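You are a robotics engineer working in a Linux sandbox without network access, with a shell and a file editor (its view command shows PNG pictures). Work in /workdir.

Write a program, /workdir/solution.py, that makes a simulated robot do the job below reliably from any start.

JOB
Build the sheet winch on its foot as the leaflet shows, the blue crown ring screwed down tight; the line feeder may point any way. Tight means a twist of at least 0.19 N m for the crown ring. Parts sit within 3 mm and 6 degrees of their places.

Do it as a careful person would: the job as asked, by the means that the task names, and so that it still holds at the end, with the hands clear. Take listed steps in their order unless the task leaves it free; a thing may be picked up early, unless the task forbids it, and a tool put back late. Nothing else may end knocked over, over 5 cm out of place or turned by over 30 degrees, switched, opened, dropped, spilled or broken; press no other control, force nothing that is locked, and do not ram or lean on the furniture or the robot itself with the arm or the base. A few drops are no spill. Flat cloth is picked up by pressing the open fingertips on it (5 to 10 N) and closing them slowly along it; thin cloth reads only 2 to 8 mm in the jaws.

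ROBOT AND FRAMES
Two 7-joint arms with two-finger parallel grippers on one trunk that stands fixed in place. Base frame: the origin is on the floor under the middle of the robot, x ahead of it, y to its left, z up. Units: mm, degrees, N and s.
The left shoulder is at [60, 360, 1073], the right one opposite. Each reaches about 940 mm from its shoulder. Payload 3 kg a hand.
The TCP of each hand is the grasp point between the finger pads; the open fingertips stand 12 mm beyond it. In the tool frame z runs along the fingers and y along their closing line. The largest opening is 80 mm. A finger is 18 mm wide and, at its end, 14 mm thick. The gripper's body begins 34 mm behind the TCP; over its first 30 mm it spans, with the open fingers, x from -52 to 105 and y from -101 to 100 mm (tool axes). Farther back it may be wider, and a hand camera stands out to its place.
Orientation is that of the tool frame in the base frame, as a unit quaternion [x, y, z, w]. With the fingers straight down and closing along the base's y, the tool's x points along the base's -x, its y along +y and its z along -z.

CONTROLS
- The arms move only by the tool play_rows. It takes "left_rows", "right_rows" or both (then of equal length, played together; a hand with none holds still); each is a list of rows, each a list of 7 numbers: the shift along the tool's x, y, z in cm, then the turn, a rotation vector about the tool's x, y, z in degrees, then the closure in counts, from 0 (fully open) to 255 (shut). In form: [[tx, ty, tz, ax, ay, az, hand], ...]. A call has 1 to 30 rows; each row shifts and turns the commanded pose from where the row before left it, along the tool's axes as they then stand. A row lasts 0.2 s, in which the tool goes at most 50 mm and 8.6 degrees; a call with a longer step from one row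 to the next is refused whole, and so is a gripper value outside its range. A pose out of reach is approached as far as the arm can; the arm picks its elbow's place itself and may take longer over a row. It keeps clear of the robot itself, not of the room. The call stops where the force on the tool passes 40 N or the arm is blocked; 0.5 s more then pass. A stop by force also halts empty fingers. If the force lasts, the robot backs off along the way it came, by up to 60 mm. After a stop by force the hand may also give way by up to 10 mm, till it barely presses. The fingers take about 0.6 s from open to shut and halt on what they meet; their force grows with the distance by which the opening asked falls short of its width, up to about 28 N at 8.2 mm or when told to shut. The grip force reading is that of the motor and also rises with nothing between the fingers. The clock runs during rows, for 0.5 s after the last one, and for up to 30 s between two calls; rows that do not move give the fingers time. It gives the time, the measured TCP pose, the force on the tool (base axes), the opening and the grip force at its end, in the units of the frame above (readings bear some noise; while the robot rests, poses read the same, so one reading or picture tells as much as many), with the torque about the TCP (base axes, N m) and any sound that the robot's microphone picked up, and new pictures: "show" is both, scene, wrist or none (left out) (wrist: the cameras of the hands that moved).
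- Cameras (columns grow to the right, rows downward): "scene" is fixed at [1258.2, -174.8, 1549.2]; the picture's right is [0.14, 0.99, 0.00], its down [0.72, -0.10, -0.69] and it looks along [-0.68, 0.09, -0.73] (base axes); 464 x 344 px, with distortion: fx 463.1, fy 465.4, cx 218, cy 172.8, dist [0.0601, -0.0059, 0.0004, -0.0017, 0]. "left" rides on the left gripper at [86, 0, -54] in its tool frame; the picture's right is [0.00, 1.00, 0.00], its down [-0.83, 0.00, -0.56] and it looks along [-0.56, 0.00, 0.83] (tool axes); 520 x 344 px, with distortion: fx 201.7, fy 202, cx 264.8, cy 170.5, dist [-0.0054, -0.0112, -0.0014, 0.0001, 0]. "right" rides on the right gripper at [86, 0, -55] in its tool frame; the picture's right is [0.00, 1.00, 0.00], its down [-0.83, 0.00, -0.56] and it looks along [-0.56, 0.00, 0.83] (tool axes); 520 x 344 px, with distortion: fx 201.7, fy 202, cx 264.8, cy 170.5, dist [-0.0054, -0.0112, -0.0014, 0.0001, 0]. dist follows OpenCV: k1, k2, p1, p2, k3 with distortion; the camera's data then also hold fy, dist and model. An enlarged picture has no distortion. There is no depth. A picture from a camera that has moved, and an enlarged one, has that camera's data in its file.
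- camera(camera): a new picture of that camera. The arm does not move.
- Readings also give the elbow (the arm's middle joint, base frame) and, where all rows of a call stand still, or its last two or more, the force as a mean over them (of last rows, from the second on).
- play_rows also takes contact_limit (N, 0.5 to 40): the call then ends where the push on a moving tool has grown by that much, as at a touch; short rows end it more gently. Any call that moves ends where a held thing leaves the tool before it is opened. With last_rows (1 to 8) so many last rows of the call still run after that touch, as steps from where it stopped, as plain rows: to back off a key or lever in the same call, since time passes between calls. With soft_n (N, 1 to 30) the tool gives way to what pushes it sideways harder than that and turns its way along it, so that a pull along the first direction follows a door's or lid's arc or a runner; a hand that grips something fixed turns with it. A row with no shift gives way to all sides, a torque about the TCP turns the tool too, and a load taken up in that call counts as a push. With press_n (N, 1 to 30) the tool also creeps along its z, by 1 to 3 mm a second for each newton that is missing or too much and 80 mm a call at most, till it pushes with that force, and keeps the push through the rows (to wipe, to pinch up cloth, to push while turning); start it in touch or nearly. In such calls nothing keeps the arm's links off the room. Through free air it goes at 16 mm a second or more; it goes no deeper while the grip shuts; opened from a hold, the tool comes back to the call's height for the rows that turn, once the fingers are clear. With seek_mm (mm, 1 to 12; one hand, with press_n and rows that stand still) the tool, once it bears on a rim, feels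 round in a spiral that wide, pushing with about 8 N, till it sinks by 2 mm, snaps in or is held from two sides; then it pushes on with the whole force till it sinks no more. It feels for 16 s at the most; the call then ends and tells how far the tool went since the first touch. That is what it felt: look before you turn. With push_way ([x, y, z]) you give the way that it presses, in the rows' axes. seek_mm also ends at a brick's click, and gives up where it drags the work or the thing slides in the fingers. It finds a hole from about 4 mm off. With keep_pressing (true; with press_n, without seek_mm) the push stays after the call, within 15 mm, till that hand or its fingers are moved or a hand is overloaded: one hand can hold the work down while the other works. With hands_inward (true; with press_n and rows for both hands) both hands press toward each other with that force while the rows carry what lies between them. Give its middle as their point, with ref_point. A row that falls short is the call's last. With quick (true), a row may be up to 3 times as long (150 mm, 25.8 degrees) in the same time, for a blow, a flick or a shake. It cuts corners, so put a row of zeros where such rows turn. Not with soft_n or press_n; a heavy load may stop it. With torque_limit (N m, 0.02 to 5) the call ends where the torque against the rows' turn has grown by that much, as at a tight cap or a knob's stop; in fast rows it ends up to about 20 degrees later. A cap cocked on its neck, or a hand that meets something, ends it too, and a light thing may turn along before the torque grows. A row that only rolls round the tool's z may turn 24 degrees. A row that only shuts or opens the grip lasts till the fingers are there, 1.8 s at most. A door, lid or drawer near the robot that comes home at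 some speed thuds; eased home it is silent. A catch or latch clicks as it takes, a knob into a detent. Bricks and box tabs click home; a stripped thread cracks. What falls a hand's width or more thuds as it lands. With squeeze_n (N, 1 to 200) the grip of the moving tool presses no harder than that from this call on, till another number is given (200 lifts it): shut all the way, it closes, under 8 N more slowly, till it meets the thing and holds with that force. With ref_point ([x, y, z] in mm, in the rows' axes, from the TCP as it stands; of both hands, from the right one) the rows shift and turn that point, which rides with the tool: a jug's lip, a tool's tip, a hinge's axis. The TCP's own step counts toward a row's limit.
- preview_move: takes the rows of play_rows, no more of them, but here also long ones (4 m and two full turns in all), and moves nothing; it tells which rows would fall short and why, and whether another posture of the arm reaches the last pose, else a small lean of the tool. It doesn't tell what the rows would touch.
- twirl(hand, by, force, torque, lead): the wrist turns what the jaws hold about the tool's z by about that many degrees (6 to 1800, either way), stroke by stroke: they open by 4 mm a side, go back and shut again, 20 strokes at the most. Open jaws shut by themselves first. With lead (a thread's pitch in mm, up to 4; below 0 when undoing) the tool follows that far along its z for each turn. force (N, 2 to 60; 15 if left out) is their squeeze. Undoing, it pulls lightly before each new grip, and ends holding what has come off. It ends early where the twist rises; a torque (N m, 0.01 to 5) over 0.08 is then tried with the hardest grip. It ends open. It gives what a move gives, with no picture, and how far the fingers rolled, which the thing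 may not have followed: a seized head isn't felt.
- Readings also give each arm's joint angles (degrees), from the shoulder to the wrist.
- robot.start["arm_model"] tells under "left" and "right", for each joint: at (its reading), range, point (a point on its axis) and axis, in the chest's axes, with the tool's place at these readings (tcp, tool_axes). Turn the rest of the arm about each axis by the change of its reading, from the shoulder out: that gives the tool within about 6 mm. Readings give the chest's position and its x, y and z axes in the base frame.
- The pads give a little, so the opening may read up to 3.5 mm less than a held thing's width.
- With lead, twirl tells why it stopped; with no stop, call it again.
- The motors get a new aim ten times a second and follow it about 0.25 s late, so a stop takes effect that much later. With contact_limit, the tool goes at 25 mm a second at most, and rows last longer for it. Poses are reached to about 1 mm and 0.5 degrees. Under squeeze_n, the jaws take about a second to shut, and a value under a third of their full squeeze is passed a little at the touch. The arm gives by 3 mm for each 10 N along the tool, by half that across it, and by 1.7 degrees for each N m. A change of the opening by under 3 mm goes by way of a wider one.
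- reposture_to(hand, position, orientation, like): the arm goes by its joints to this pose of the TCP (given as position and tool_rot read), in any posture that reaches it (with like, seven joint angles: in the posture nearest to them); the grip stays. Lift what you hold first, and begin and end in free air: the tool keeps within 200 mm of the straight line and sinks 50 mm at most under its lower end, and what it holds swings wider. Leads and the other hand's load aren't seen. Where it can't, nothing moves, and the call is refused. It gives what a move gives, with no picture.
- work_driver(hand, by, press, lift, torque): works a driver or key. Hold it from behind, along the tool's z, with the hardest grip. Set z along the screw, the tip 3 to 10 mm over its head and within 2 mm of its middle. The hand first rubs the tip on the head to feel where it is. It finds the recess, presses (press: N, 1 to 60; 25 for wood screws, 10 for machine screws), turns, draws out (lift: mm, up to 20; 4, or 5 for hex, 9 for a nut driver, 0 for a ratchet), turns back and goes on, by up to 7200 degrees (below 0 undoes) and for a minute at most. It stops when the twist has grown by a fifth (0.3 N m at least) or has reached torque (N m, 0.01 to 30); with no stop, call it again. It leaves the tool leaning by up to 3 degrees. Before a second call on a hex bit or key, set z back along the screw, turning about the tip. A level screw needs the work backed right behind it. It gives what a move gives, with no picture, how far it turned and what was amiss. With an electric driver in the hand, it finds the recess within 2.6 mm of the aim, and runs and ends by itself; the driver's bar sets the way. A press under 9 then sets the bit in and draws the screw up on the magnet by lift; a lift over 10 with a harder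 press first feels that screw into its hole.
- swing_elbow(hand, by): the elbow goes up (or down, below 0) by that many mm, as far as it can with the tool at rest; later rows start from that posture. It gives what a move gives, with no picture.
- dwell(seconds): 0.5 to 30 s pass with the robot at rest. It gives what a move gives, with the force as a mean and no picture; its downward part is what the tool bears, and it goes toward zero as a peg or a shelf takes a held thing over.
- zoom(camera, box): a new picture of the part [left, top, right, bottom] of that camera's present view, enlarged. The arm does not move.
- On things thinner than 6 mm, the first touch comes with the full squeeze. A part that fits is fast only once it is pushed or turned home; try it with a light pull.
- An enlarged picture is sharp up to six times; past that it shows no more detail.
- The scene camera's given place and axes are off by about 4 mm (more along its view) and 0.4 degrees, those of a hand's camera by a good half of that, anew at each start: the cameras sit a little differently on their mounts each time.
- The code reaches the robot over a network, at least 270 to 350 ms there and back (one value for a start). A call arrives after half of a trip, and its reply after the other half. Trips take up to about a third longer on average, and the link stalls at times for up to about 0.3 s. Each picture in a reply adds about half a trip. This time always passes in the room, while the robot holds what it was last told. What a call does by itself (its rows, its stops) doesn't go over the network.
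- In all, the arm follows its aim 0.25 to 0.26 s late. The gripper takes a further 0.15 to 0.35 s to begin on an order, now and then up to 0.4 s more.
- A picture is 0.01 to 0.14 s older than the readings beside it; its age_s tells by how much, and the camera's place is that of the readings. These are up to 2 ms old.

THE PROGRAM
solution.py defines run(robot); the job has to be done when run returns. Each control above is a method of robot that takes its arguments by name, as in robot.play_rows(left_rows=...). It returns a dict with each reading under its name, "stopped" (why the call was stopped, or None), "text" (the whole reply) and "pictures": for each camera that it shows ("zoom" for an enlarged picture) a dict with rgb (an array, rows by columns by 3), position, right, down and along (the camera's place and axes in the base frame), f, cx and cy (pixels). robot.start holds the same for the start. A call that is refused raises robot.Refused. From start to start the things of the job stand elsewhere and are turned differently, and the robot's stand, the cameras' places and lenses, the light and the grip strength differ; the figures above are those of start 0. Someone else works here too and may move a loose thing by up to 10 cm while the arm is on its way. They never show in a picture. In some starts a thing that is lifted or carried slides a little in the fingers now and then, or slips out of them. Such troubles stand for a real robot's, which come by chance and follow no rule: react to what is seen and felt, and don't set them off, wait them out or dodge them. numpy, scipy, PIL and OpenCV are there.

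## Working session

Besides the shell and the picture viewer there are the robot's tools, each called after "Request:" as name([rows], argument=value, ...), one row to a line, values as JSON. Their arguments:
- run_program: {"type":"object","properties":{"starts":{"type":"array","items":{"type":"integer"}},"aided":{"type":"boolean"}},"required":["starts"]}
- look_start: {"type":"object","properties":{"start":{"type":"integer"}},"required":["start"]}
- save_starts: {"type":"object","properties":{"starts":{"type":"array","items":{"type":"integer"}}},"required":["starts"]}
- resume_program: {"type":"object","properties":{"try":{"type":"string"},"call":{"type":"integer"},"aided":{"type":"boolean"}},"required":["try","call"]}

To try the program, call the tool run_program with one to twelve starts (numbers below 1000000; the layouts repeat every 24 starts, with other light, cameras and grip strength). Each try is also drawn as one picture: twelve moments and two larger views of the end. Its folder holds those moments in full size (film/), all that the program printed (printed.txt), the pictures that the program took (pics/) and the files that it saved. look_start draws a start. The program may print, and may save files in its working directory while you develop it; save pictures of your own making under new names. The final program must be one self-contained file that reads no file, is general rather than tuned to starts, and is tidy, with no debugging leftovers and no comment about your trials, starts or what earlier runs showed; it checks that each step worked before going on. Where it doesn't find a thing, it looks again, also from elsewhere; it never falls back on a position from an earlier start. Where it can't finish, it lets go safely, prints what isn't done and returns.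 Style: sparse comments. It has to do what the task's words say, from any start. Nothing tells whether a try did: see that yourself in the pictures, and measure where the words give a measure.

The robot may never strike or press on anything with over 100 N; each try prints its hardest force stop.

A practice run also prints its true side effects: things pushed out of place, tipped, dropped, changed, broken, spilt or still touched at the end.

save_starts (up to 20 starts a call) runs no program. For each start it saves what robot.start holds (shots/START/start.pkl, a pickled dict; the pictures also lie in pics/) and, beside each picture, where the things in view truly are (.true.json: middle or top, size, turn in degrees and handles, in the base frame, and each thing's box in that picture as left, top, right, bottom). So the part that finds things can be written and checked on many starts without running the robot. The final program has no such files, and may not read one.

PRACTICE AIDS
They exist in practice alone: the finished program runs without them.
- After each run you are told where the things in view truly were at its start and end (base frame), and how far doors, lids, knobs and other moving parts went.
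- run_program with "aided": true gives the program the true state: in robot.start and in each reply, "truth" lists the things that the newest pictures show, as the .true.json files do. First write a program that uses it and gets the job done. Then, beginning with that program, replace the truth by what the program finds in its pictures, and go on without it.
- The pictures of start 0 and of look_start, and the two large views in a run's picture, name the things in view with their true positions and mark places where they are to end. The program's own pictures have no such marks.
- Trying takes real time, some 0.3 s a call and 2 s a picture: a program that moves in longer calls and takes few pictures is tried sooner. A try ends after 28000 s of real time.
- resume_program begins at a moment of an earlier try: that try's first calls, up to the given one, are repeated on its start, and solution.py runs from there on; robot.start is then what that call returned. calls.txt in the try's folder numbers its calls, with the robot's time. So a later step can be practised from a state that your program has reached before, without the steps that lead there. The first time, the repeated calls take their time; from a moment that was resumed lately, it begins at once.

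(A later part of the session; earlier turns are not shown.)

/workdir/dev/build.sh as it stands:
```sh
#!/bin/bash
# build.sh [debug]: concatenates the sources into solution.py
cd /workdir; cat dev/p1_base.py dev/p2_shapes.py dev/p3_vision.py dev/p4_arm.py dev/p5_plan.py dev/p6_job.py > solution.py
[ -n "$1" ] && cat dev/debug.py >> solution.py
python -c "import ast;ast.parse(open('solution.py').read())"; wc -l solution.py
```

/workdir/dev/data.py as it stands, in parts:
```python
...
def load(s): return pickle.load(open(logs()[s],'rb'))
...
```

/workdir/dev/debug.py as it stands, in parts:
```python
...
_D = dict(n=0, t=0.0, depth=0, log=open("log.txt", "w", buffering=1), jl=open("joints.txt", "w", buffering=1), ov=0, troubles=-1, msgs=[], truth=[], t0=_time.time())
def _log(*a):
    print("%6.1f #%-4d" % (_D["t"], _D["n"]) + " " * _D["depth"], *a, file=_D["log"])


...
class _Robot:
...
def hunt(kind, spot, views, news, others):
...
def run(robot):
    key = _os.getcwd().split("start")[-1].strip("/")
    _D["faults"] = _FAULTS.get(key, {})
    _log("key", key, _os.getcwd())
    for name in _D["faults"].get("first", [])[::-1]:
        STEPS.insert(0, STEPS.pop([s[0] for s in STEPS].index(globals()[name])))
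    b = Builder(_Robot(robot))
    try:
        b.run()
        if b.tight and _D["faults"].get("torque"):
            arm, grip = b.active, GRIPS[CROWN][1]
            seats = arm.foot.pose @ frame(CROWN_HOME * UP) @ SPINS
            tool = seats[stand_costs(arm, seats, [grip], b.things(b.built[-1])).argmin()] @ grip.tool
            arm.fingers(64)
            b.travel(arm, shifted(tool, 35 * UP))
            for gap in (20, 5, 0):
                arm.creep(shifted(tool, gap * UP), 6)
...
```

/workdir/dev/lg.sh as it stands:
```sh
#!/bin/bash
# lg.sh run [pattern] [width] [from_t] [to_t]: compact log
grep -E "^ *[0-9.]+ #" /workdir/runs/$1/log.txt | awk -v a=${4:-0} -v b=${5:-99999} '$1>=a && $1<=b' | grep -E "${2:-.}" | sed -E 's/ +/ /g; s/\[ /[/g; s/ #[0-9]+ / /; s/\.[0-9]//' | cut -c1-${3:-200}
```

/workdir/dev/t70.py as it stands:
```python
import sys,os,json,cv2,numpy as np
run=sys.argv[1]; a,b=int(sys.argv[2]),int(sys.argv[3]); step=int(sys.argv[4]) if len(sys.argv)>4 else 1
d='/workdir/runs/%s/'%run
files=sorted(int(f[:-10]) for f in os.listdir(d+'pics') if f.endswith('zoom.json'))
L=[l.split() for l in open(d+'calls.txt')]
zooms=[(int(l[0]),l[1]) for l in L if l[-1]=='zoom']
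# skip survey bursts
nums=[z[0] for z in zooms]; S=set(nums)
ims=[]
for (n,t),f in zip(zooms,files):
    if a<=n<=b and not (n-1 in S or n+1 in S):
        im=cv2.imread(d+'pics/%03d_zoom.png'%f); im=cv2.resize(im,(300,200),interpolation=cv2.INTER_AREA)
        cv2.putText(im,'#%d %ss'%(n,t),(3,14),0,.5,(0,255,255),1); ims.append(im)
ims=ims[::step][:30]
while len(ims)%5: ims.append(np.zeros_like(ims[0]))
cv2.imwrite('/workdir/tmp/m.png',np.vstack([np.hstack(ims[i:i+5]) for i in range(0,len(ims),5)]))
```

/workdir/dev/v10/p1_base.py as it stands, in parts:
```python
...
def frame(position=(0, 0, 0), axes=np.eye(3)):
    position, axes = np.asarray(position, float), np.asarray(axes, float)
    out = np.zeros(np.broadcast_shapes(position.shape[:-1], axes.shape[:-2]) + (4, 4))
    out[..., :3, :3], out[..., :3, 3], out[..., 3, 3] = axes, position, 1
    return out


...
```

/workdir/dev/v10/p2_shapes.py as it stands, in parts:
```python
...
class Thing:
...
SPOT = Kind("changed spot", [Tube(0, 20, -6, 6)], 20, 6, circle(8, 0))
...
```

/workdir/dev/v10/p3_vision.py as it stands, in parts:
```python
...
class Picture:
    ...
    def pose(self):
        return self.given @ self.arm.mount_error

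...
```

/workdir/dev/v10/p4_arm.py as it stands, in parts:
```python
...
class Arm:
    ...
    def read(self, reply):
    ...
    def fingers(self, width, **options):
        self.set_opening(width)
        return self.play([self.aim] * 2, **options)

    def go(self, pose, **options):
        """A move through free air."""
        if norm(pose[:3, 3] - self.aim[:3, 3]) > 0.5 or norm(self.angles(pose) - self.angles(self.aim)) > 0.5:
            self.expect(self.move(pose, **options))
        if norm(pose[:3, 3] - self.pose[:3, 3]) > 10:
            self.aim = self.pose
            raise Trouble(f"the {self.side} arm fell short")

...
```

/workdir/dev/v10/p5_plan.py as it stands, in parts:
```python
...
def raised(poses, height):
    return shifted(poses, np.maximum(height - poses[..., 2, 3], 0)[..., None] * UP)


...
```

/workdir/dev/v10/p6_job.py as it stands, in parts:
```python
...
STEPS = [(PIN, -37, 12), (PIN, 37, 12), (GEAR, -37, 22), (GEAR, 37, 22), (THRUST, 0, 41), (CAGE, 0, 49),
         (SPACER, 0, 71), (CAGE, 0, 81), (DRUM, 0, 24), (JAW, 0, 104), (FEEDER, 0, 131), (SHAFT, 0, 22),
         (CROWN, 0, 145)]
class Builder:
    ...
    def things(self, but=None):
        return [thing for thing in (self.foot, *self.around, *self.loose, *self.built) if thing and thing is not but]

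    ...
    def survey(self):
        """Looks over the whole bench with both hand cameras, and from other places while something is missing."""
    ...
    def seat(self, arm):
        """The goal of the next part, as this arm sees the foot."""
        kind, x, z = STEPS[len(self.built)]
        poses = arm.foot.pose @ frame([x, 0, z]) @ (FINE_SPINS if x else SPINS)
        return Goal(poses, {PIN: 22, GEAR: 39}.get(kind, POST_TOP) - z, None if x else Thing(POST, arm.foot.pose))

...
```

View /workdir/tmp/m.png

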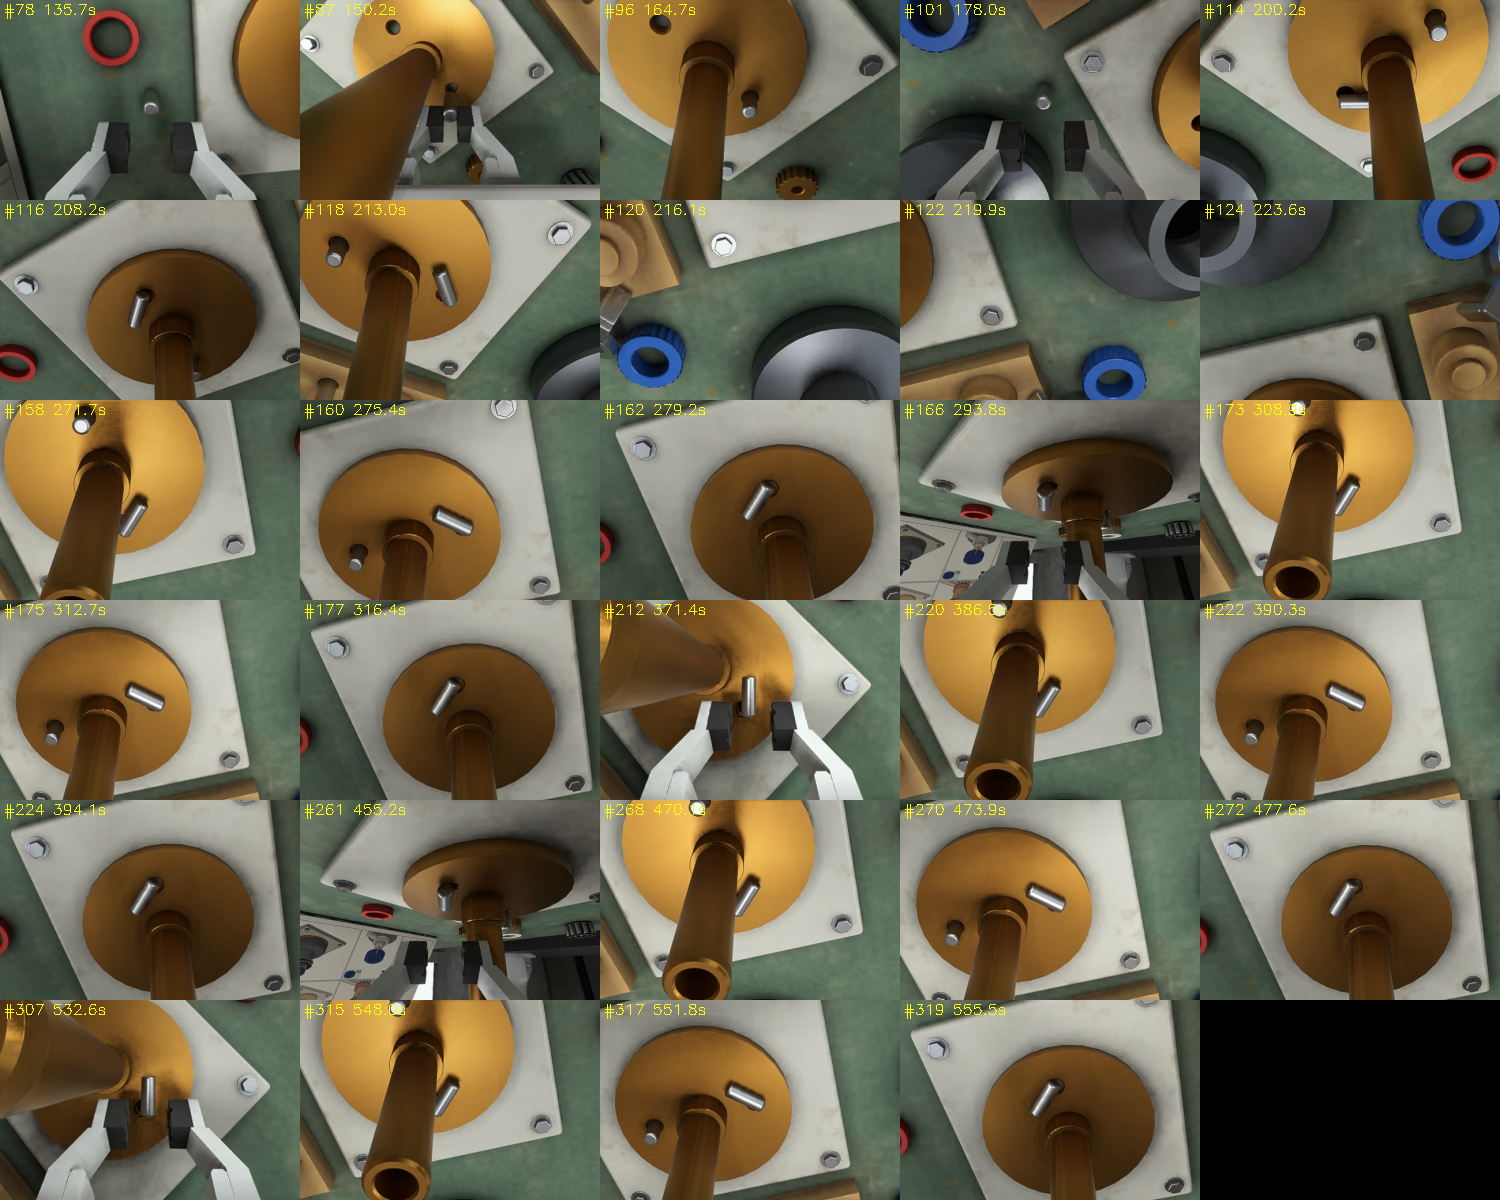

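```bash
cd /workdir; python dev/t70.py 036_start162 60 330; cp tmp/m.png tmp/m2.png; python dev/t70.py 036_start160 330 600; sed -n 205,218p runs/036_start160/calls.txt
```

```text
205 353.4 s zoom
206 353.9 s zoom
207 354.4 s zoom
208 354.9 s zoom
209 359.0 s play_rows
210 365.0 s reposture_to
211 371.0 s play_rows
212 371.4 s zoom
213 373.2 s play_rows
214 374.4 s play_rows
215 375.9 s play_rows
216 377.3 s play_rows
217 379.4 s play_rows
218 383.3 s reposture_to
```

View /workdir/tmp/m2.png

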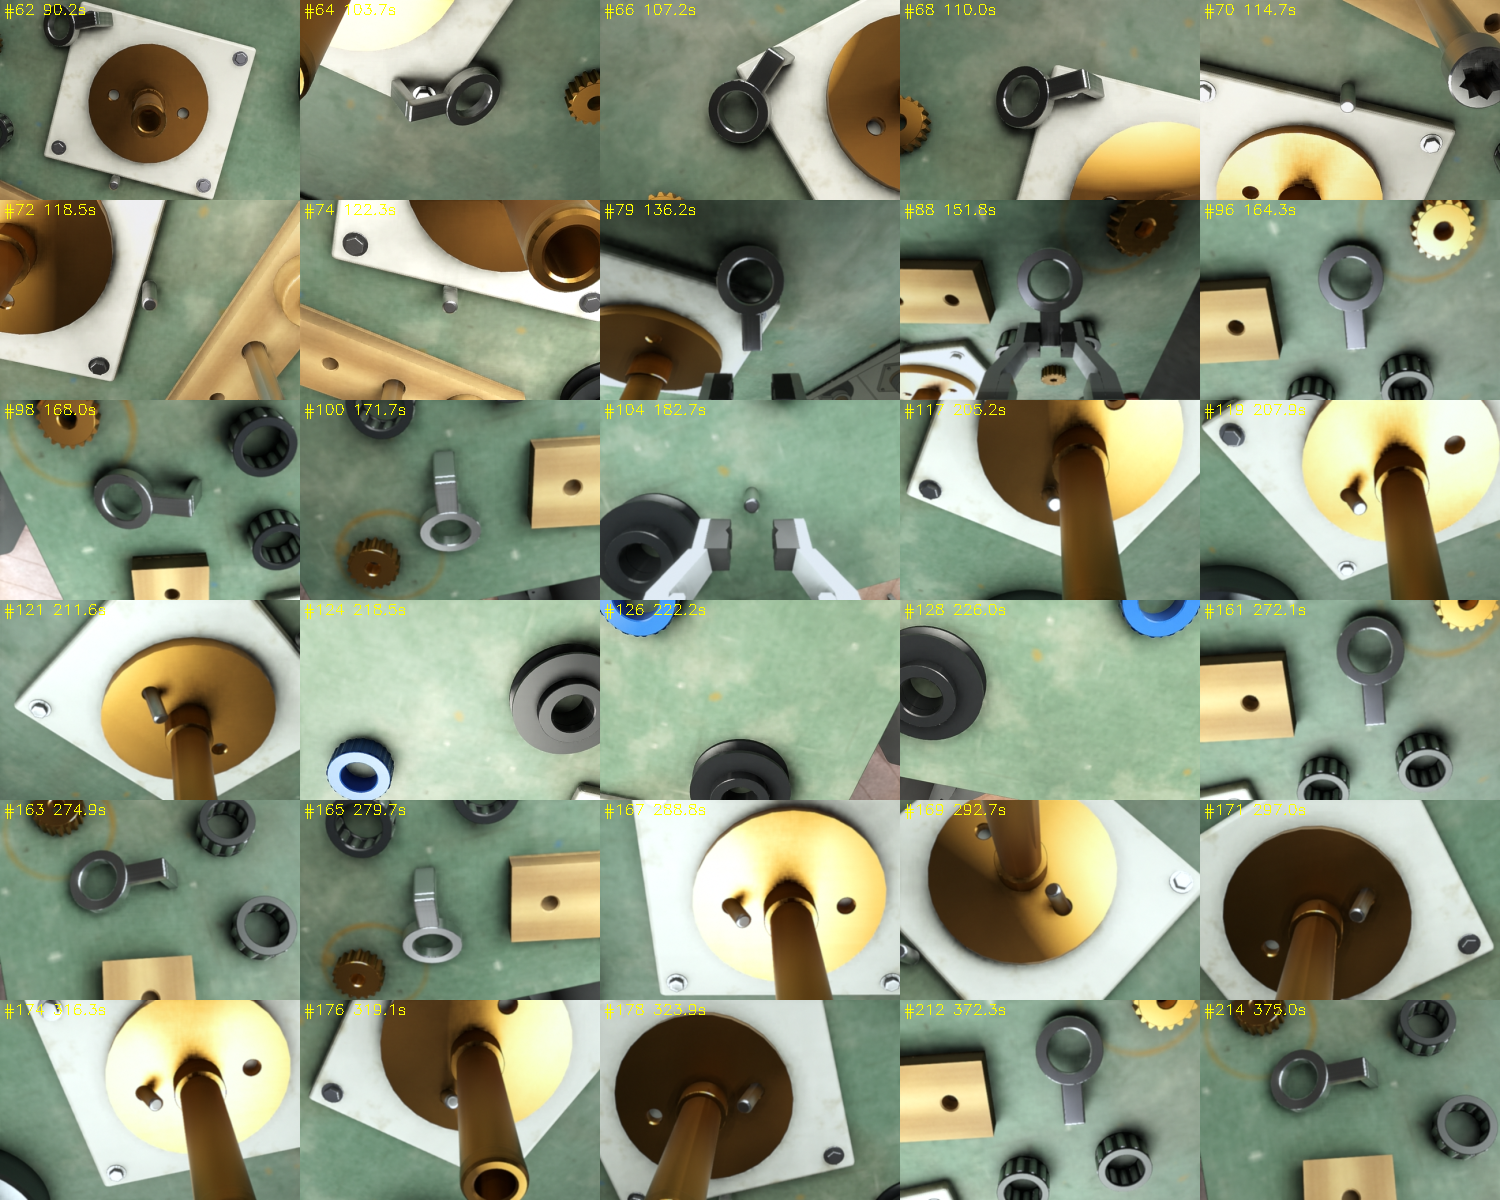

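```bash
cd /workdir; echo '{"160": {"stop": 2, "tries": 2}, "162": {"stop": 1, "tries": 2}}' > dev/fault.json; bash dev/build.sh debug
```

```text
2068 solution.py
```

Request:
run_program(starts=[160,162], aided=true)

```text
start 160: the program ran to its end; ended at 211 s after 120 calls; force stops 0; side effects: none; picture: runs/037_start160/film.png
truly, at the start (base frame, mm): gear pin middle [586.0, 219.0, 738.0], turned 96.0 degrees; winch gear middle [461.0, 227.0, 732.0], turned 164.0 degrees; roller cage middle [366.0, 71.0, 736.0], turned -93.0 degrees; gear pin middle [729.0, 34.0, 738.0], turned -171.0 degrees; winch gear middle [466.0, 146.0, 732.0], turned -133.0 degrees; roller cage middle [374.0, -53.0, 736.0], turned -100.0 degrees; thrust ring middle [373.0, 191.0, 729.0], turned -105.0 degrees; bearing spacer middle [631.0, 240.0, 730.0], turned 170.0 degrees; winch drum middle [820.0, 79.0, 765.0], turned 2.0 degrees; tailing jaw middle [875.0, -79.0, 739.0], turned -174.0 degrees; line feeder middle [721.0, -68.0, 739.0], turned 128.0 degrees; drive shaft middle [607.0, -36.0, 799.0], turned 2.0 degrees; crown ring middle [761.0, -47.0, 734.0], turned -154.0 degrees; leaflet middle [657.0, 420.0, 858.0], turned -2.0 degrees; winch parts block middle [597.0, -36.0, 748.0], turned 2.0 degrees
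truly, at the end (base frame, mm): gear pin middle [573.0, 100.0, 750.0], turned 59.0 degrees; winch gear middle [461.0, 227.0, 732.0], turned 164.0 degrees; roller cage middle [366.0, 71.0, 736.0], turned -93.0 degrees; gear pin middle [647.0, 100.0, 750.0], turned 173.0 degrees; winch gear middle [466.0, 146.0, 732.0], turned -133.0 degrees; roller cage middle [374.0, -53.0, 736.0], turned -100.0 degrees; thrust ring middle [373.0, 191.0, 729.0], turned -105.0 degrees; bearing spacer middle [631.0, 240.0, 730.0], turned 170.0 degrees; winch drum middle [820.0, 79.0, 765.0], turned 2.0 degrees; tailing jaw middle [875.0, -79.0, 739.0], turned -174.0 degrees; line feeder middle [721.0, -68.0, 739.0], turned 128.0 degrees; drive shaft middle [607.0, -36.0, 799.0], turned 2.0 degrees; crown ring middle [761.0, -47.0, 734.0], turned -154.0 degrees; winch parts block middle [597.0, -36.0, 748.0], turned 2.0 degrees; leaflet middle [657.0, 420.0, 858.0], turned -2.0 degrees; pump housing middle [985.0, 52.0, 753.0], turned 0.0 degrees
MB 272 built 2 tight False t 210.6 []

start 162: the program ran to its end; ended at 223 s after 124 calls; force stops 0; side effects: none; picture: runs/037_start162/film.png
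truly, at the start (base frame, mm): gear pin middle [659.0, 3.0, 738.0], turned 16.0 degrees; winch gear middle [766.0, 174.0, 732.0], turned 61.0 degrees; roller cage middle [678.0, 143.0, 736.0], turned 170.0 degrees; gear pin middle [610.0, -226.0, 738.0], turned -44.0 degrees; winch gear middle [566.0, 265.0, 732.0], turned -155.0 degrees; roller cage middle [677.0, 219.0, 736.0], turned -7.0 degrees; thrust ring middle [904.0, 229.0, 729.0], turned -8.0 degrees; bearing spacer middle [900.0, 303.0, 730.0], turned 74.0 degrees; winch drum middle [828.0, -221.0, 765.0], turned -26.0 degrees; tailing jaw middle [596.0, -146.0, 739.0], turned -108.0 degrees; line feeder middle [811.0, 82.0, 736.0], turned -68.0 degrees; drive shaft middle [576.0, 25.0, 799.0], turned -101.0 degrees; crown ring middle [691.0, -272.0, 734.0], turned -50.0 degrees; winch parts block middle [578.0, 35.0, 748.0], turned -101.0 degrees; housing nut middle [590.0, -490.0, 739.0], turned -90.0 degrees; pump housing middle [702.0, -385.0, 753.0], turned -90.0 degrees
truly, at the end (base frame, mm): gear pin middle [659.0, 3.0, 738.0], turned 16.0 degrees; winch gear middle [766.0, 174.0, 732.0], turned 61.0 degrees; roller cage middle [678.0, 143.0, 736.0], turned 170.0 degrees; gear pin middle [750.0, -47.0, 750.0], turned -94.0 degrees; winch gear middle [566.0, 265.0, 732.0], turned -155.0 degrees; roller cage middle [677.0, 219.0, 736.0], turned -7.0 degrees; thrust ring middle [904.0, 229.0, 729.0], turned -8.0 degrees; bearing spacer middle [900.0, 303.0, 730.0], turned 74.0 degrees; winch drum middle [828.0, -221.0, 765.0], turned -26.0 degrees; tailing jaw middle [596.0, -146.0, 739.0], turned -108.0 degrees; line feeder middle [600.0, 199.0, 730.0], turned -10.0 degrees; drive shaft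 middle [576.0, 25.0, 799.0], turned -101.0 degrees; crown ring middle [691.0, -272.0, 734.0], turned -50.0 degrees; winch parts block middle [578.0, 35.0, 748.0], turned -101.0 degrees; leaflet middle [1054.0, -112.0, 858.0], turned -95.0 degrees; pump housing middle [702.0, -385.0, 753.0], turned -90.0 degrees
MB 262 built 1 tight False t 221.8 []
```

```bash
cd /workdir; sed -n 100,116p runs/036_start160/calls.txt; echo; sed -n 103,119p runs/036_start162/calls.txt; ls shots | tr '\n' ' '; bash dev/lg.sh 037_start160 . 220 165 215
```

```text
100 177.6 s play_rows
101 178.0 s zoom
102 179.8 s play_rows
103 181.2 s play_rows
104 182.5 s play_rows
105 184.1 s play_rows
106 185.8 s play_rows
107 187.9 s play_rows
108 189.8 s reposture_to
109 192.3 s play_rows
110 193.7 s play_rows
111 195.9 s play_rows
112 197.8 s reposture_to
113 199.8 s play_rows
114 200.2 s zoom
115 207.9 s reposture_to
116 208.2 s zoom

103 182.3 s play_rows
104 182.7 s zoom
105 184.5 s play_rows
106 185.9 s play_rows
107 187.2 s play_rows
108 188.9 s play_rows
109 190.5 s play_rows
110 192.7 s play_rows
111 194.7 s reposture_to
112 197.2 s play_rows
113 198.7 s play_rows
114 200.8 s play_rows
115 203.1 s reposture_to
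116 204.9 s play_rows
117 205.2 s zoom
118 207.5 s reposture_to
119 207.9 s zoom
0 1 10 11 12 13 14 15 16 17 18 19 2 20 3 4 44 5 6 7 8 9  169 fingers 80 -> 80.0 [617.9 55.2 925. ][135. -0. -12.] F [-0.2 -0.1 0. ]
 169 ~ ov010 gear pin@[572.2 100. 737.2] tilt0 m0.80 moved [-0.3 -0.2 0.2]
 169 < seated True cpu0
 169 > count_in gear pin@[572.6 100.2 737. ] tilt0 m0.00 
 169 < advance None cpu5
 169 > advance 
 169 > take gear pin@[728.7 33.9 725. ] tilt0 m0.50, pick(left w10 play10 [731.8 39.2 755.4][60. 0. 20.] c9) 
 176 fingers 20 -> 20.2 [360. 349.9 1289.8][-0. -0. -0.] F [0.2 0. 0.2]
 182 ~ ov011 gear pin@[729.8 33.6 725. ] tilt0 m0.60 moved [1.1 -0.3 0. ]
 184 creep to [732.9 38.9 769.4] err [-0. -0.4 0. ] [0.1 0.1 0. ] lag [0.2 0.3 -0.1] F [-0.1 0.2 0.2]
 185 creep to [732.9 38.9 760.4] err [-0.7 -0.2 -0.8] [0. -0. 0.1] lag [-0.5 0.1 -0.9] F [0. 0.2 0. ]
 186 creep to [732.9 38.9 755.4] err [0.2 -0.4 0.2] [0.1 -0.1 -0.5] lag [-0.4 -0.3 -0.7] F [-0.6 0.2 -0.6]
 188 fingers 0 -> 8.5 [733. 38.5 755.9][60. 0. 20.] F [-0.1 -0.2 0.4]
 190 > insert left, Goal 
 190 > hover left, Goal 
 195 > look_in_hand left 
 195 ~ ov012 gear pin@[648.8 100.7 763.8] tilt1 m0.47 moved [0.5 0.4 -0.8]
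 195 ~ ov013 gear pin@[649. 100.9 763.3] tilt1 m0.48 moved [0.7 0.6 -1.4]
 195 < look_in_hand 1.12 cpu0
 195 < hover ([647.8 100.5 737. ][45. 0. 180.], 0.00) cpu0
 195 > lower left, [647.8 100.5 737. ][45. 0. 180.], 10, 0.00 
 197 creep to [651.4 104.8 787.7] err [-0.8 1. 0.5] [0.3 0.2 -0.1] lag [-0.2 0.8 -0.1] F [0.7 0.7 0.9]
 199 creep to [651.4 104.8 781.7] err [0.9 -0.8 0.6] [-0.1 -0.1 -0.2] lag [0.7 0. 0.5] F [0.1 -0.2 -0.3]
 201 · play_ l {'contact_limit': 8} p [651.1, 104.6, 767.9] F [0.1, 0.8, 0.1] o 8.8 STOP stopped in row 7 (left hand): the force stopped in row 7 (left hand): the force on the tool changed by as much as was asked; the co
 201 creep to [651.4 104.8 763.7] err [0.1 -0.4 4.5] [-0.1 -0.2 0.4] lag [0. 0. 0.] F [0.1 0.8 0.1]
 201 < lower True cpu0
 202 fingers 18.8 -> 19.0 [651.5 104.3 768.1][45. 1. 20.] F [-0. 0.2 0.2]
 204 < insert [647.8 100.5 737. ][45. 0. 180.] cpu0
 204 > seated gear pin@[647.8 100.5 737. ] tilt0 m0.00 
 210 fingers 80 -> 79.9 [602.8 55.3 925. ][45. -0. -12.] F [0.2 -0.1 0. ]
 210 ~ ov014 gear pin@[648.5 100.1 736.5] tilt0 m0.75 moved [0.6 -0.4 -0.5]
 210 < seated True cpu0
 210 > count_in gear pin@[647.8 100.5 737. ] tilt0 m0.00 
 210 end; real 242 s, cpu 18 s
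```

Request:
save_starts(starts=[160,162])

```text
shots/160: start.pkl, pics/000_scene.true.json, pics/000_right.true.json, pics/000_left.true.json
shots/162: start.pkl, pics/000_scene.true.json, pics/000_right.true.json, pics/000_left.true.json
```

```bash
cd /workdir; python - <<'E'
s=open('dev/debug.py').read()
s=s.replace('''    b = Builder(_Robot(robot))
    try:
''','''    if "resume" in _D["faults"]:
        first = _pk.load(open("/workdir/shots/%s/start.pkl" % key, "rb"))
        _log(list(robot.start))
        start = dict(first)
        start.update({k: v for k, v in robot.start.items() if k not in ("pictures", "arm_model")})
        wrapped = _Robot(robot)
        wrapped.start = start
        b = Builder(wrapped)
        n, name, spot = _D["faults"]["resume"]
        kind = globals()[name]
        for arm in b.arms:
            arm.fingers(80)
        b.active = min(b.arms, key=lambda arm: arm.pose[2, 3])
        b.active.go(raised(b.active.aim, 950))
        b.built = [Thing(s[0], frame([0, 0, 0])) for s in STEPS[:n + 1]]
        b.survey()
        b.built = []
        for _ in range(n):
            b.built.append(Thing(STEPS[len(b.built)][0], b.seat(b.active).poses[0]))
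        views = b.views(Thing(SPOT, frame(spot)), 30)
        b.handled = hunt(kind, np.array(spot, float), views, views, b.things())
        b.loose.append(b.handled)
        b.recover = lambda: setattr(b, "recover", partial(Builder.recover, b))
    else:
        b = Builder(_Robot(robot))
    try:
''')
open('dev/debug.py','w').write(s)
E
echo '{"160": {"stop": 2, "tries": 2, "resume": [1, "PIN", [643,109,752]]}, "162": {"stop": 1, "tries": 2, "resume": [0, "PIN", [750,-43,755]]}}' > dev/fault.json; bash dev/build.sh debug
```

```text
2092 solution.py
```

Request:
resume_program(try="036_start160", call=113, aided=true)

```text
start 160: the program ran to its end; ended at 409 s after 129 calls; force stops 0; side effects: none; picture: runs/039_start160/film.png
truly, at the start (base frame, mm): gear pin middle [586.0, 219.0, 738.0], turned 96.0 degrees; winch gear middle [461.0, 227.0, 732.0], turned 164.0 degrees; roller cage middle [366.0, 71.0, 736.0], turned -93.0 degrees; gear pin middle [729.0, 34.0, 738.0], turned -171.0 degrees; winch gear middle [466.0, 146.0, 732.0], turned -133.0 degrees; roller cage middle [374.0, -53.0, 736.0], turned -100.0 degrees; thrust ring middle [373.0, 191.0, 729.0], turned -105.0 degrees; bearing spacer middle [631.0, 240.0, 730.0], turned 170.0 degrees; winch drum middle [820.0, 79.0, 765.0], turned 2.0 degrees; tailing jaw middle [875.0, -79.0, 739.0], turned -174.0 degrees; line feeder middle [721.0, -68.0, 739.0], turned 128.0 degrees; drive shaft middle [607.0, -36.0, 799.0], turned 2.0 degrees; crown ring middle [761.0, -47.0, 734.0], turned -154.0 degrees; leaflet middle [657.0, 420.0, 858.0], turned -2.0 degrees; winch parts block middle [597.0, -36.0, 748.0], turned 2.0 degrees
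truly, at the end (base frame, mm): gear pin middle [573.0, 100.0, 750.0], turned 60.0 degrees; winch gear middle [461.0, 227.0, 732.0], turned 164.0 degrees; roller cage middle [366.0, 71.0, 736.0], turned -93.0 degrees; gear pin middle [647.0, 100.0, 750.0], turned 168.0 degrees; winch gear middle [466.0, 146.0, 732.0], turned -133.0 degrees; roller cage middle [374.0, -53.0, 736.0], turned -100.0 degrees; thrust ring middle [373.0, 191.0, 729.0], turned -105.0 degrees; bearing spacer middle [631.0, 240.0, 730.0], turned 170.0 degrees; winch drum middle [820.0, 79.0, 765.0], turned 2.0 degrees; tailing jaw middle [875.0, -79.0, 739.0], turned -174.0 degrees; line feeder middle [721.0, -68.0, 739.0], turned 128.0 degrees; drive shaft middle [607.0, -36.0, 799.0], turned 2.0 degrees; crown ring middle [761.0, -47.0, 734.0], turned -154.0 degrees; winch parts block middle [597.0, -36.0, 748.0], turned 2.0 degrees
MB 267 built 2 tight False t 406.9 ['1:l; the commanded pose is now the measured one']
```

Request:
resume_program(try="036_start162", call=116, aided=true)

```text
start 162: the program ran to its end; ended at 1109 s after 491 calls; force stops 0; side effects: wn pin0 on the floor; picture: runs/040_start162/film.png
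truly, at the start (base frame, mm): gear pin middle [659.0, 3.0, 738.0], turned 16.0 degrees; winch gear middle [766.0, 174.0, 732.0], turned 61.0 degrees; roller cage middle [678.0, 143.0, 736.0], turned 170.0 degrees; gear pin middle [610.0, -226.0, 738.0], turned -44.0 degrees; winch gear middle [566.0, 265.0, 732.0], turned -155.0 degrees; roller cage middle [677.0, 219.0, 736.0], turned -7.0 degrees; thrust ring middle [904.0, 229.0, 729.0], turned -8.0 degrees; bearing spacer middle [900.0, 303.0, 730.0], turned 74.0 degrees; winch drum middle [828.0, -221.0, 765.0], turned -26.0 degrees; tailing jaw middle [596.0, -146.0, 739.0], turned -108.0 degrees; line feeder middle [811.0, 82.0, 736.0], turned -68.0 degrees; drive shaft middle [576.0, 25.0, 799.0], turned -101.0 degrees; crown ring middle [691.0, -272.0, 734.0], turned -50.0 degrees; winch parts block middle [578.0, 35.0, 748.0], turned -101.0 degrees; housing nut middle [590.0, -490.0, 739.0], turned -90.0 degrees; pump housing middle [702.0, -385.0, 753.0], turned -90.0 degrees
truly, at the end (base frame, mm): gear pin middle [736.0, 293.0, 5.0], turned -40.0 degrees; winch gear middle [766.0, 174.0, 732.0], turned 61.0 degrees; roller cage middle [678.0, 143.0, 736.0], turned 170.0 degrees; gear pin middle [742.0, -39.0, 752.0], turned 29.0 degrees; winch gear middle [566.0, 265.0, 732.0], turned -155.0 degrees; roller cage middle [677.0, 219.0, 736.0], turned -7.0 degrees; thrust ring middle [904.0, 229.0, 729.0], turned -8.0 degrees; bearing spacer middle [900.0, 303.0, 730.0], turned 74.0 degrees; winch drum middle [828.0, -221.0, 765.0], turned -26.0 degrees; tailing jaw middle [596.0, -146.0, 739.0], turned -108.0 degrees; line feeder middle [599.0, 199.0, 730.0], turned -10.0 degrees; drive shaft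 middle [576.0, 25.0, 799.0], turned -101.0 degrees; crown ring middle [691.0, -272.0, 734.0], turned -50.0 degrees; winch parts block middle [578.0, 35.0, 748.0], turned -101.0 degrees; leaflet middle [1054.0, -112.0, 858.0], turned -95.0 degrees; pump housing middle [702.0, -385.0, 753.0], turned -90.0 degrees
MB 298 built 0 tight False t 1108.4 ['0:no grip suits the gear pin', '0:the gear pin does not go into its place', "0: the row's line, as far along as the tool got"]
```

```bash
cd /workdir; bash dev/lg.sh 039_start160 . 230 295 410 | grep -v "~ ov" | head -90
```

```text
 306 < views (Picture, Picture, Picture) cpu0
 306 < study (line feeder@[730.1 -79.3 738.7] tilt36 m0.52) cpu1
 306 > study roller cage@[374.7 -53.2 725. ] tilt0 m0.33, 0.28 
 306 > views roller cage@[374.7 -53.2 725. ] tilt0 m0.33 
 321 < views (Picture, Picture, Picture) cpu0
 321 < study (roller cage@[375.1 -53.5 725. ] tilt0 m0.52) cpu0
 321 < survey None cpu11
 321 rss 267
 321 seen leaf(655,324 t0 m63) bloc(597,-36 t0 m54) hous(986,61 t0 m46) shaf(607,-36 t0 m43) drum(820,79 t0 m48) jaw(875,-79 t0 m54) ring(761,-47 t0 m67) spac(631,241 t0 m62) ring(374,191 t0 m71) gear(461,227 t0 m73) gear(466,146 
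 321 > views changed spot@[643. 109. 752.] tilt0 m0.00, 30 
 333 < views (Picture, Picture, Picture) cpu0
 333 hunt ov007 gear pin [643. 109. 752.] -> gear pin@[632.9 118.3 751.9] tilt90 m1.00 [642.8 108.9 752. ] cpu2 truth: pin[643, 109, 752] t89 feed[721, -68, 739] t36
 333 > advance 
 333 > take gear pin@[632.9 118.3 751.9] tilt90 m1.00, pick(left w10 play5 [652.4 99.7 763.1][136. 0. -35.] c30) 
 339 fingers 15 -> 15.2 [690.7 96.5 924.8][165. -0. 4.] F [-0.2 0.2 0. ]
 350 creep to [651.6 100.4 777.1] err [-1.1 -0.7 -0.4] [0. 0. -0.1] lag [-0.1 0.2 -0.1] F [0.1 -0.1 1.2]
 351 creep to [651.6 100.4 768.1] err [-0.1 0.4 0.3] [0. 0. -0.1] lag [-0.3 0.7 0.3] F [0.5 0. 0. ]
 352 creep to [651.6 100.4 763.1] err [0.8 -0.4 0.4] [0. 0. -0.1] lag [0.5 0.3 0.7] F [0.1 -0.6 0.1]
 354 fingers 0 -> 8.9 [652.3 100.2 763.3][136. 0. -35.] F [-0.2 -0.3 -0.1]
 356 > insert left, Goal 
 356 > hover left, Goal 
 366 · play_ l {} p [656.1, 107.5, 950.1] F [0.6, -0.5, -0.1] o 0.0 STOP stopped in row 1 (left hand): the held t stopped in row 1 (left hand): the held thing left the tool; the commanded pose is now the measured one
 366 !! hover Trouble('the left arm stopped: stopped in row 1 (left hand): the held thing left the tool; the commanded pose is now the measured one') truth: pin[647, 100, 750] t180 feed[721, -68, 739] t36
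 366 > recover 
 366 > free_hand 
 367 > seated gear pin@[647.8 100.4 737. ] tilt0 m0.00 
 373 fingers 80 -> 80.3 [603.3 54.9 924.4][45. -0. -12.] F [-0.1 0. 0.1]
 373 < seated True cpu0
 373 > count_in gear pin@[647.8 100.4 737. ] tilt0 m0.00 
 373 > survey 
 406 > find_moved list 
 406 rss 267
 406 seen leaf(655,324 t0 m63) bloc(597,-36 t0 m54) hous(986,61 t0 m46) shaf(607,-36 t0 m43) drum(820,79 t0 m48) jaw(875,-79 t0 m54) ring(761,-47 t0 m67) spac(631,241 t0 m62) ring(374,191 t0 m71) gear(461,227 t0 m73) gear(466,146 
 406 end; real 391 s, cpu 18 s
```

```bash
cd /workdir; bash dev/lg.sh 040_start162 "> (take|shove|make_way|set_aside|advance|lower|recover|insert)|!!|hunt|seen|STOP|< (study|plan_aside|look_in|hover|lower)" 250 290 1200 | head -90
```

```text
 316 < study (line feeder@[585.1 201.9 732.8] tilt18 m0.53) cpu1
 330 < study (gear pin@[659.6 3.3 725. ] tilt0 m0.42) cpu0
 330 seen leaf(959,-103 t0 m66) bloc(579,34 t0 m51) hous(711,-386 t0 m43) shaf(577,25 t0 m53) drum(828,-222 t0 m54) jaw(597,-146 t0 m51) ring(693,-273 t0 m63) spac(900,303 t0 m57) ring(904,229 t0 m67) gear(567,264 t0 m51) gear(767,175 t0 m51) feed(58
 344 hunt ov007 gear pin [750. -43. 755.] -> gear pin@[750.3 -48. 742.6] tilt21 m1.03 [749.9 -43.2 755.4] cpu2 truth: pin[750, -43, 755] t21 feed[599, 199, 730] t20
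 344 > advance 
 344 > make_way gear pin@[750.3 -48. 742.6] tilt21 m1.03 {'wanted': True}
 344 > set_aside gear pin@[750.3 -48. 742.6] tilt21 m1.03, True 
 344 > shove gear pin@[750.3 -48. 742.6] tilt21 m1.03 
 344 !! make_way Trouble('no grip suits the gear pin') truth: pin[750, -43, 755] t21 feed[599, 199, 730] t20
 344 > recover 
 369 < study (gear pin@[750.8 -48.2 743.1] tilt22 m0.54) cpu1
 424 hunt ov011 gear pin [672.8 314.6 737. ] -> None None cpu2 truth: pin[750, -43, 755] t21 feed[599, 199, 730] t20
 440 hunt ov012 gear pin [600.8 -15.4 737. ] -> None None cpu3 truth: pin[750, -43, 755] t21 feed[599, 199, 730] t20
 456 hunt ov013 gear pin [600.8 230.6 737. ] -> None None cpu3 truth: pin[750, -43, 755] t21 feed[599, 199, 730] t20
 473 hunt ov014 gear pin [336.8 158.6 737. ] -> None None cpu2 truth: pin[750, -43, 755] t21 feed[599, 199, 730] t20
 489 hunt ov015 gear pin [600.8 206.6 767. ] -> None None cpu3 truth: pin[750, -43, 755] t21 feed[599, 199, 730] t20
 506 < study () cpu0
 519 < study () cpu0
 572 < study () cpu0
 589 < study () cpu0
 603 < study () cpu0
 656 < study (gear pin@[659.6 2.1 725. ] tilt0 m0.43) cpu0
 670 < study () cpu0
 683 < study () cpu0
 698 < study () cpu0
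 698 seen leaf(959,-103 t0 m66) bloc(579,34 t0 m51) hous(711,-386 t0 m43) shaf(577,25 t0 m53) drum(828,-222 t0 m54) jaw(597,-146 t0 m51) ring(693,-273 t0 m63) spac(900,303 t0 m57) ring(904,229 t0 m67) gear(567,264 t0 m51) gear(767,175 t0 m51) feed(58
 698 > advance 
 698 > take gear pin@[659.6 2.1 725. ] tilt0 m0.43, pick(left w10 play10 [658.2 -4.7 755.9][-101. 0. 30.] c16) 
 719 > insert left, Goal 
 726 < look_in_hand 1.68 cpu0
 726 < hover ([750.8 -46.4 737. ][-144. 0. -180.], 0.00) cpu0
 726 > lower left, [750.8 -46.4 737. ][-144. 0. -180.], 10, 0.00 
 729 · play_ l {'contact_limit': 6} p [744.2, -50.4, 788.3] F [-0.6, -0.7, 1.5] o 8.3 STOP stopped in row 2 (left hand): the force stopped in row 2 (left hand): the force on the tool changed by as much as was asked; the commanded pose now lies on the
 730 < lower False cpu0
 730 < look_in_hand 1.34 cpu0
 730 < hover ([750.8 -46.4 737. ][-144. 0. -180.], 0.00) cpu0
 730 > lower left, [750.8 -46.4 737. ][-144. 0. -180.], 10, 0.00 
 733 · play_ l {'contact_limit': 6} p [744.1, -53.6, 787.9] F [0.9, -0.7, 1.9] o 8.3 STOP stopped in row 2 (left hand): the force stopped in row 2 (left hand): the force on the tool changed by as much as was asked; the commanded pose now lies on the 
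 734 < lower False cpu0
 734 < look_in_hand 1.33 cpu0
 734 < hover ([750.8 -46.4 737. ][-141. 0. -180.], 0.00) cpu0
 734 > lower left, [750.8 -46.4 737. ][-141. 0. -180.], 10, 0.00 
 738 · play_ l {'contact_limit': 6} p [744.1, -51.3, 785.8] F [-0.4, 1.1, 0.6] o 8.6 STOP stopped in row 2 (left hand): the force stopped in row 2 (left hand): the force on the tool changed by as much as was asked; the commanded pose now lies on the 
 739 < lower False cpu0
 739 !! insert Trouble('the gear pin does not go into its place') truth: pin[751, -43, 779] t20 pin[742, -39, 752] t90 feed[599, 199, 730] t20
 739 > recover 
 748 < look_in_hand 1.25 cpu0
 769 < study () cpu0
 822 hunt ov055 gear pin [738.8 -33.4 737. ] -> gear pin@[735.8 -28.4 752.4] tilt89 m0.72 [742.4 -40.4 752.5] cpu3 truth: pin[736, 293, 5] t90 pin[742, -39, 752] t90 feed[599, 199, 730] t20
 839 hunt ov056 gear pin [660.8 2.6 737. ] -> None None cpu3 truth: pin[736, 293, 5] t90 pin[742, -39, 752] t90 feed[599, 199, 730] t20
 855 hunt ov057 gear pin [564.8 62.6 737. ] -> None None cpu2 truth: pin[736, 293, 5] t90 pin[742, -39, 752] t90 feed[599, 199, 730] t20
 870 hunt ov058 gear pin [594.8 92.6 737. ] -> None None cpu3 truth: pin[736, 293, 5] t90 pin[742, -39, 752] t90 feed[599, 199, 730] t20
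 886 hunt ov059 gear pin [600.8 -15.4 737. ] -> None None cpu3 truth: pin[736, 293, 5] t90 pin[742, -39, 752] t90 feed[599, 199, 730] t20
 904 hunt ov060 gear pin [582.8 128.6 737. ] -> None None cpu3 truth: pin[736, 293, 5] t90 pin[742, -39, 752] t90 feed[599, 199, 730] t20
 921 < study () cpu0
 934 < study () cpu0
 987 < study () cpu0
1004 < study () cpu0
1019 < study () cpu0
1031 < study () cpu0
1083 < study () cpu0
1096 < study () cpu0
1096 seen leaf(959,-103 t0 m66) bloc(579,34 t0 m51) hous(711,-386 t0 m43) shaf(577,25 t0 m53) drum(828,-222 t0 m54) jaw(597,-146 t0 m51) ring(693,-273 t0 m63) spac(900,303 t0 m57) ring(904,229 t0 m67) gear(567,264 t0 m51) gear(767,175 t0 m51) feed(58
1096 > advance 
1096 > take gear pin@[735.8 -28.4 752.4] tilt89 m0.72, pick(right w10 play10 [747.2 -49.1 763.7][119. 0. -31.] c15) 
1108 · play_ r {'contact_limit': 10} p [745.8, -47.1, 807.5] F [0.1, 0.2, 0.1] o 19.9 STOP stopped in row 6 (right hand): the force stopped in row 6 (right hand): the force on the tool changed by as much as was asked; the commanded pose now lies on t
1108 !! take Trouble("the right arm stopped: stopped in row 6 (right hand): the force on the tool changed by as much as was asked; the commanded pose now lies on the row's line, as far along as the tool got") truth: pin[736, 293, 5] t90 pin[742, -39,
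```

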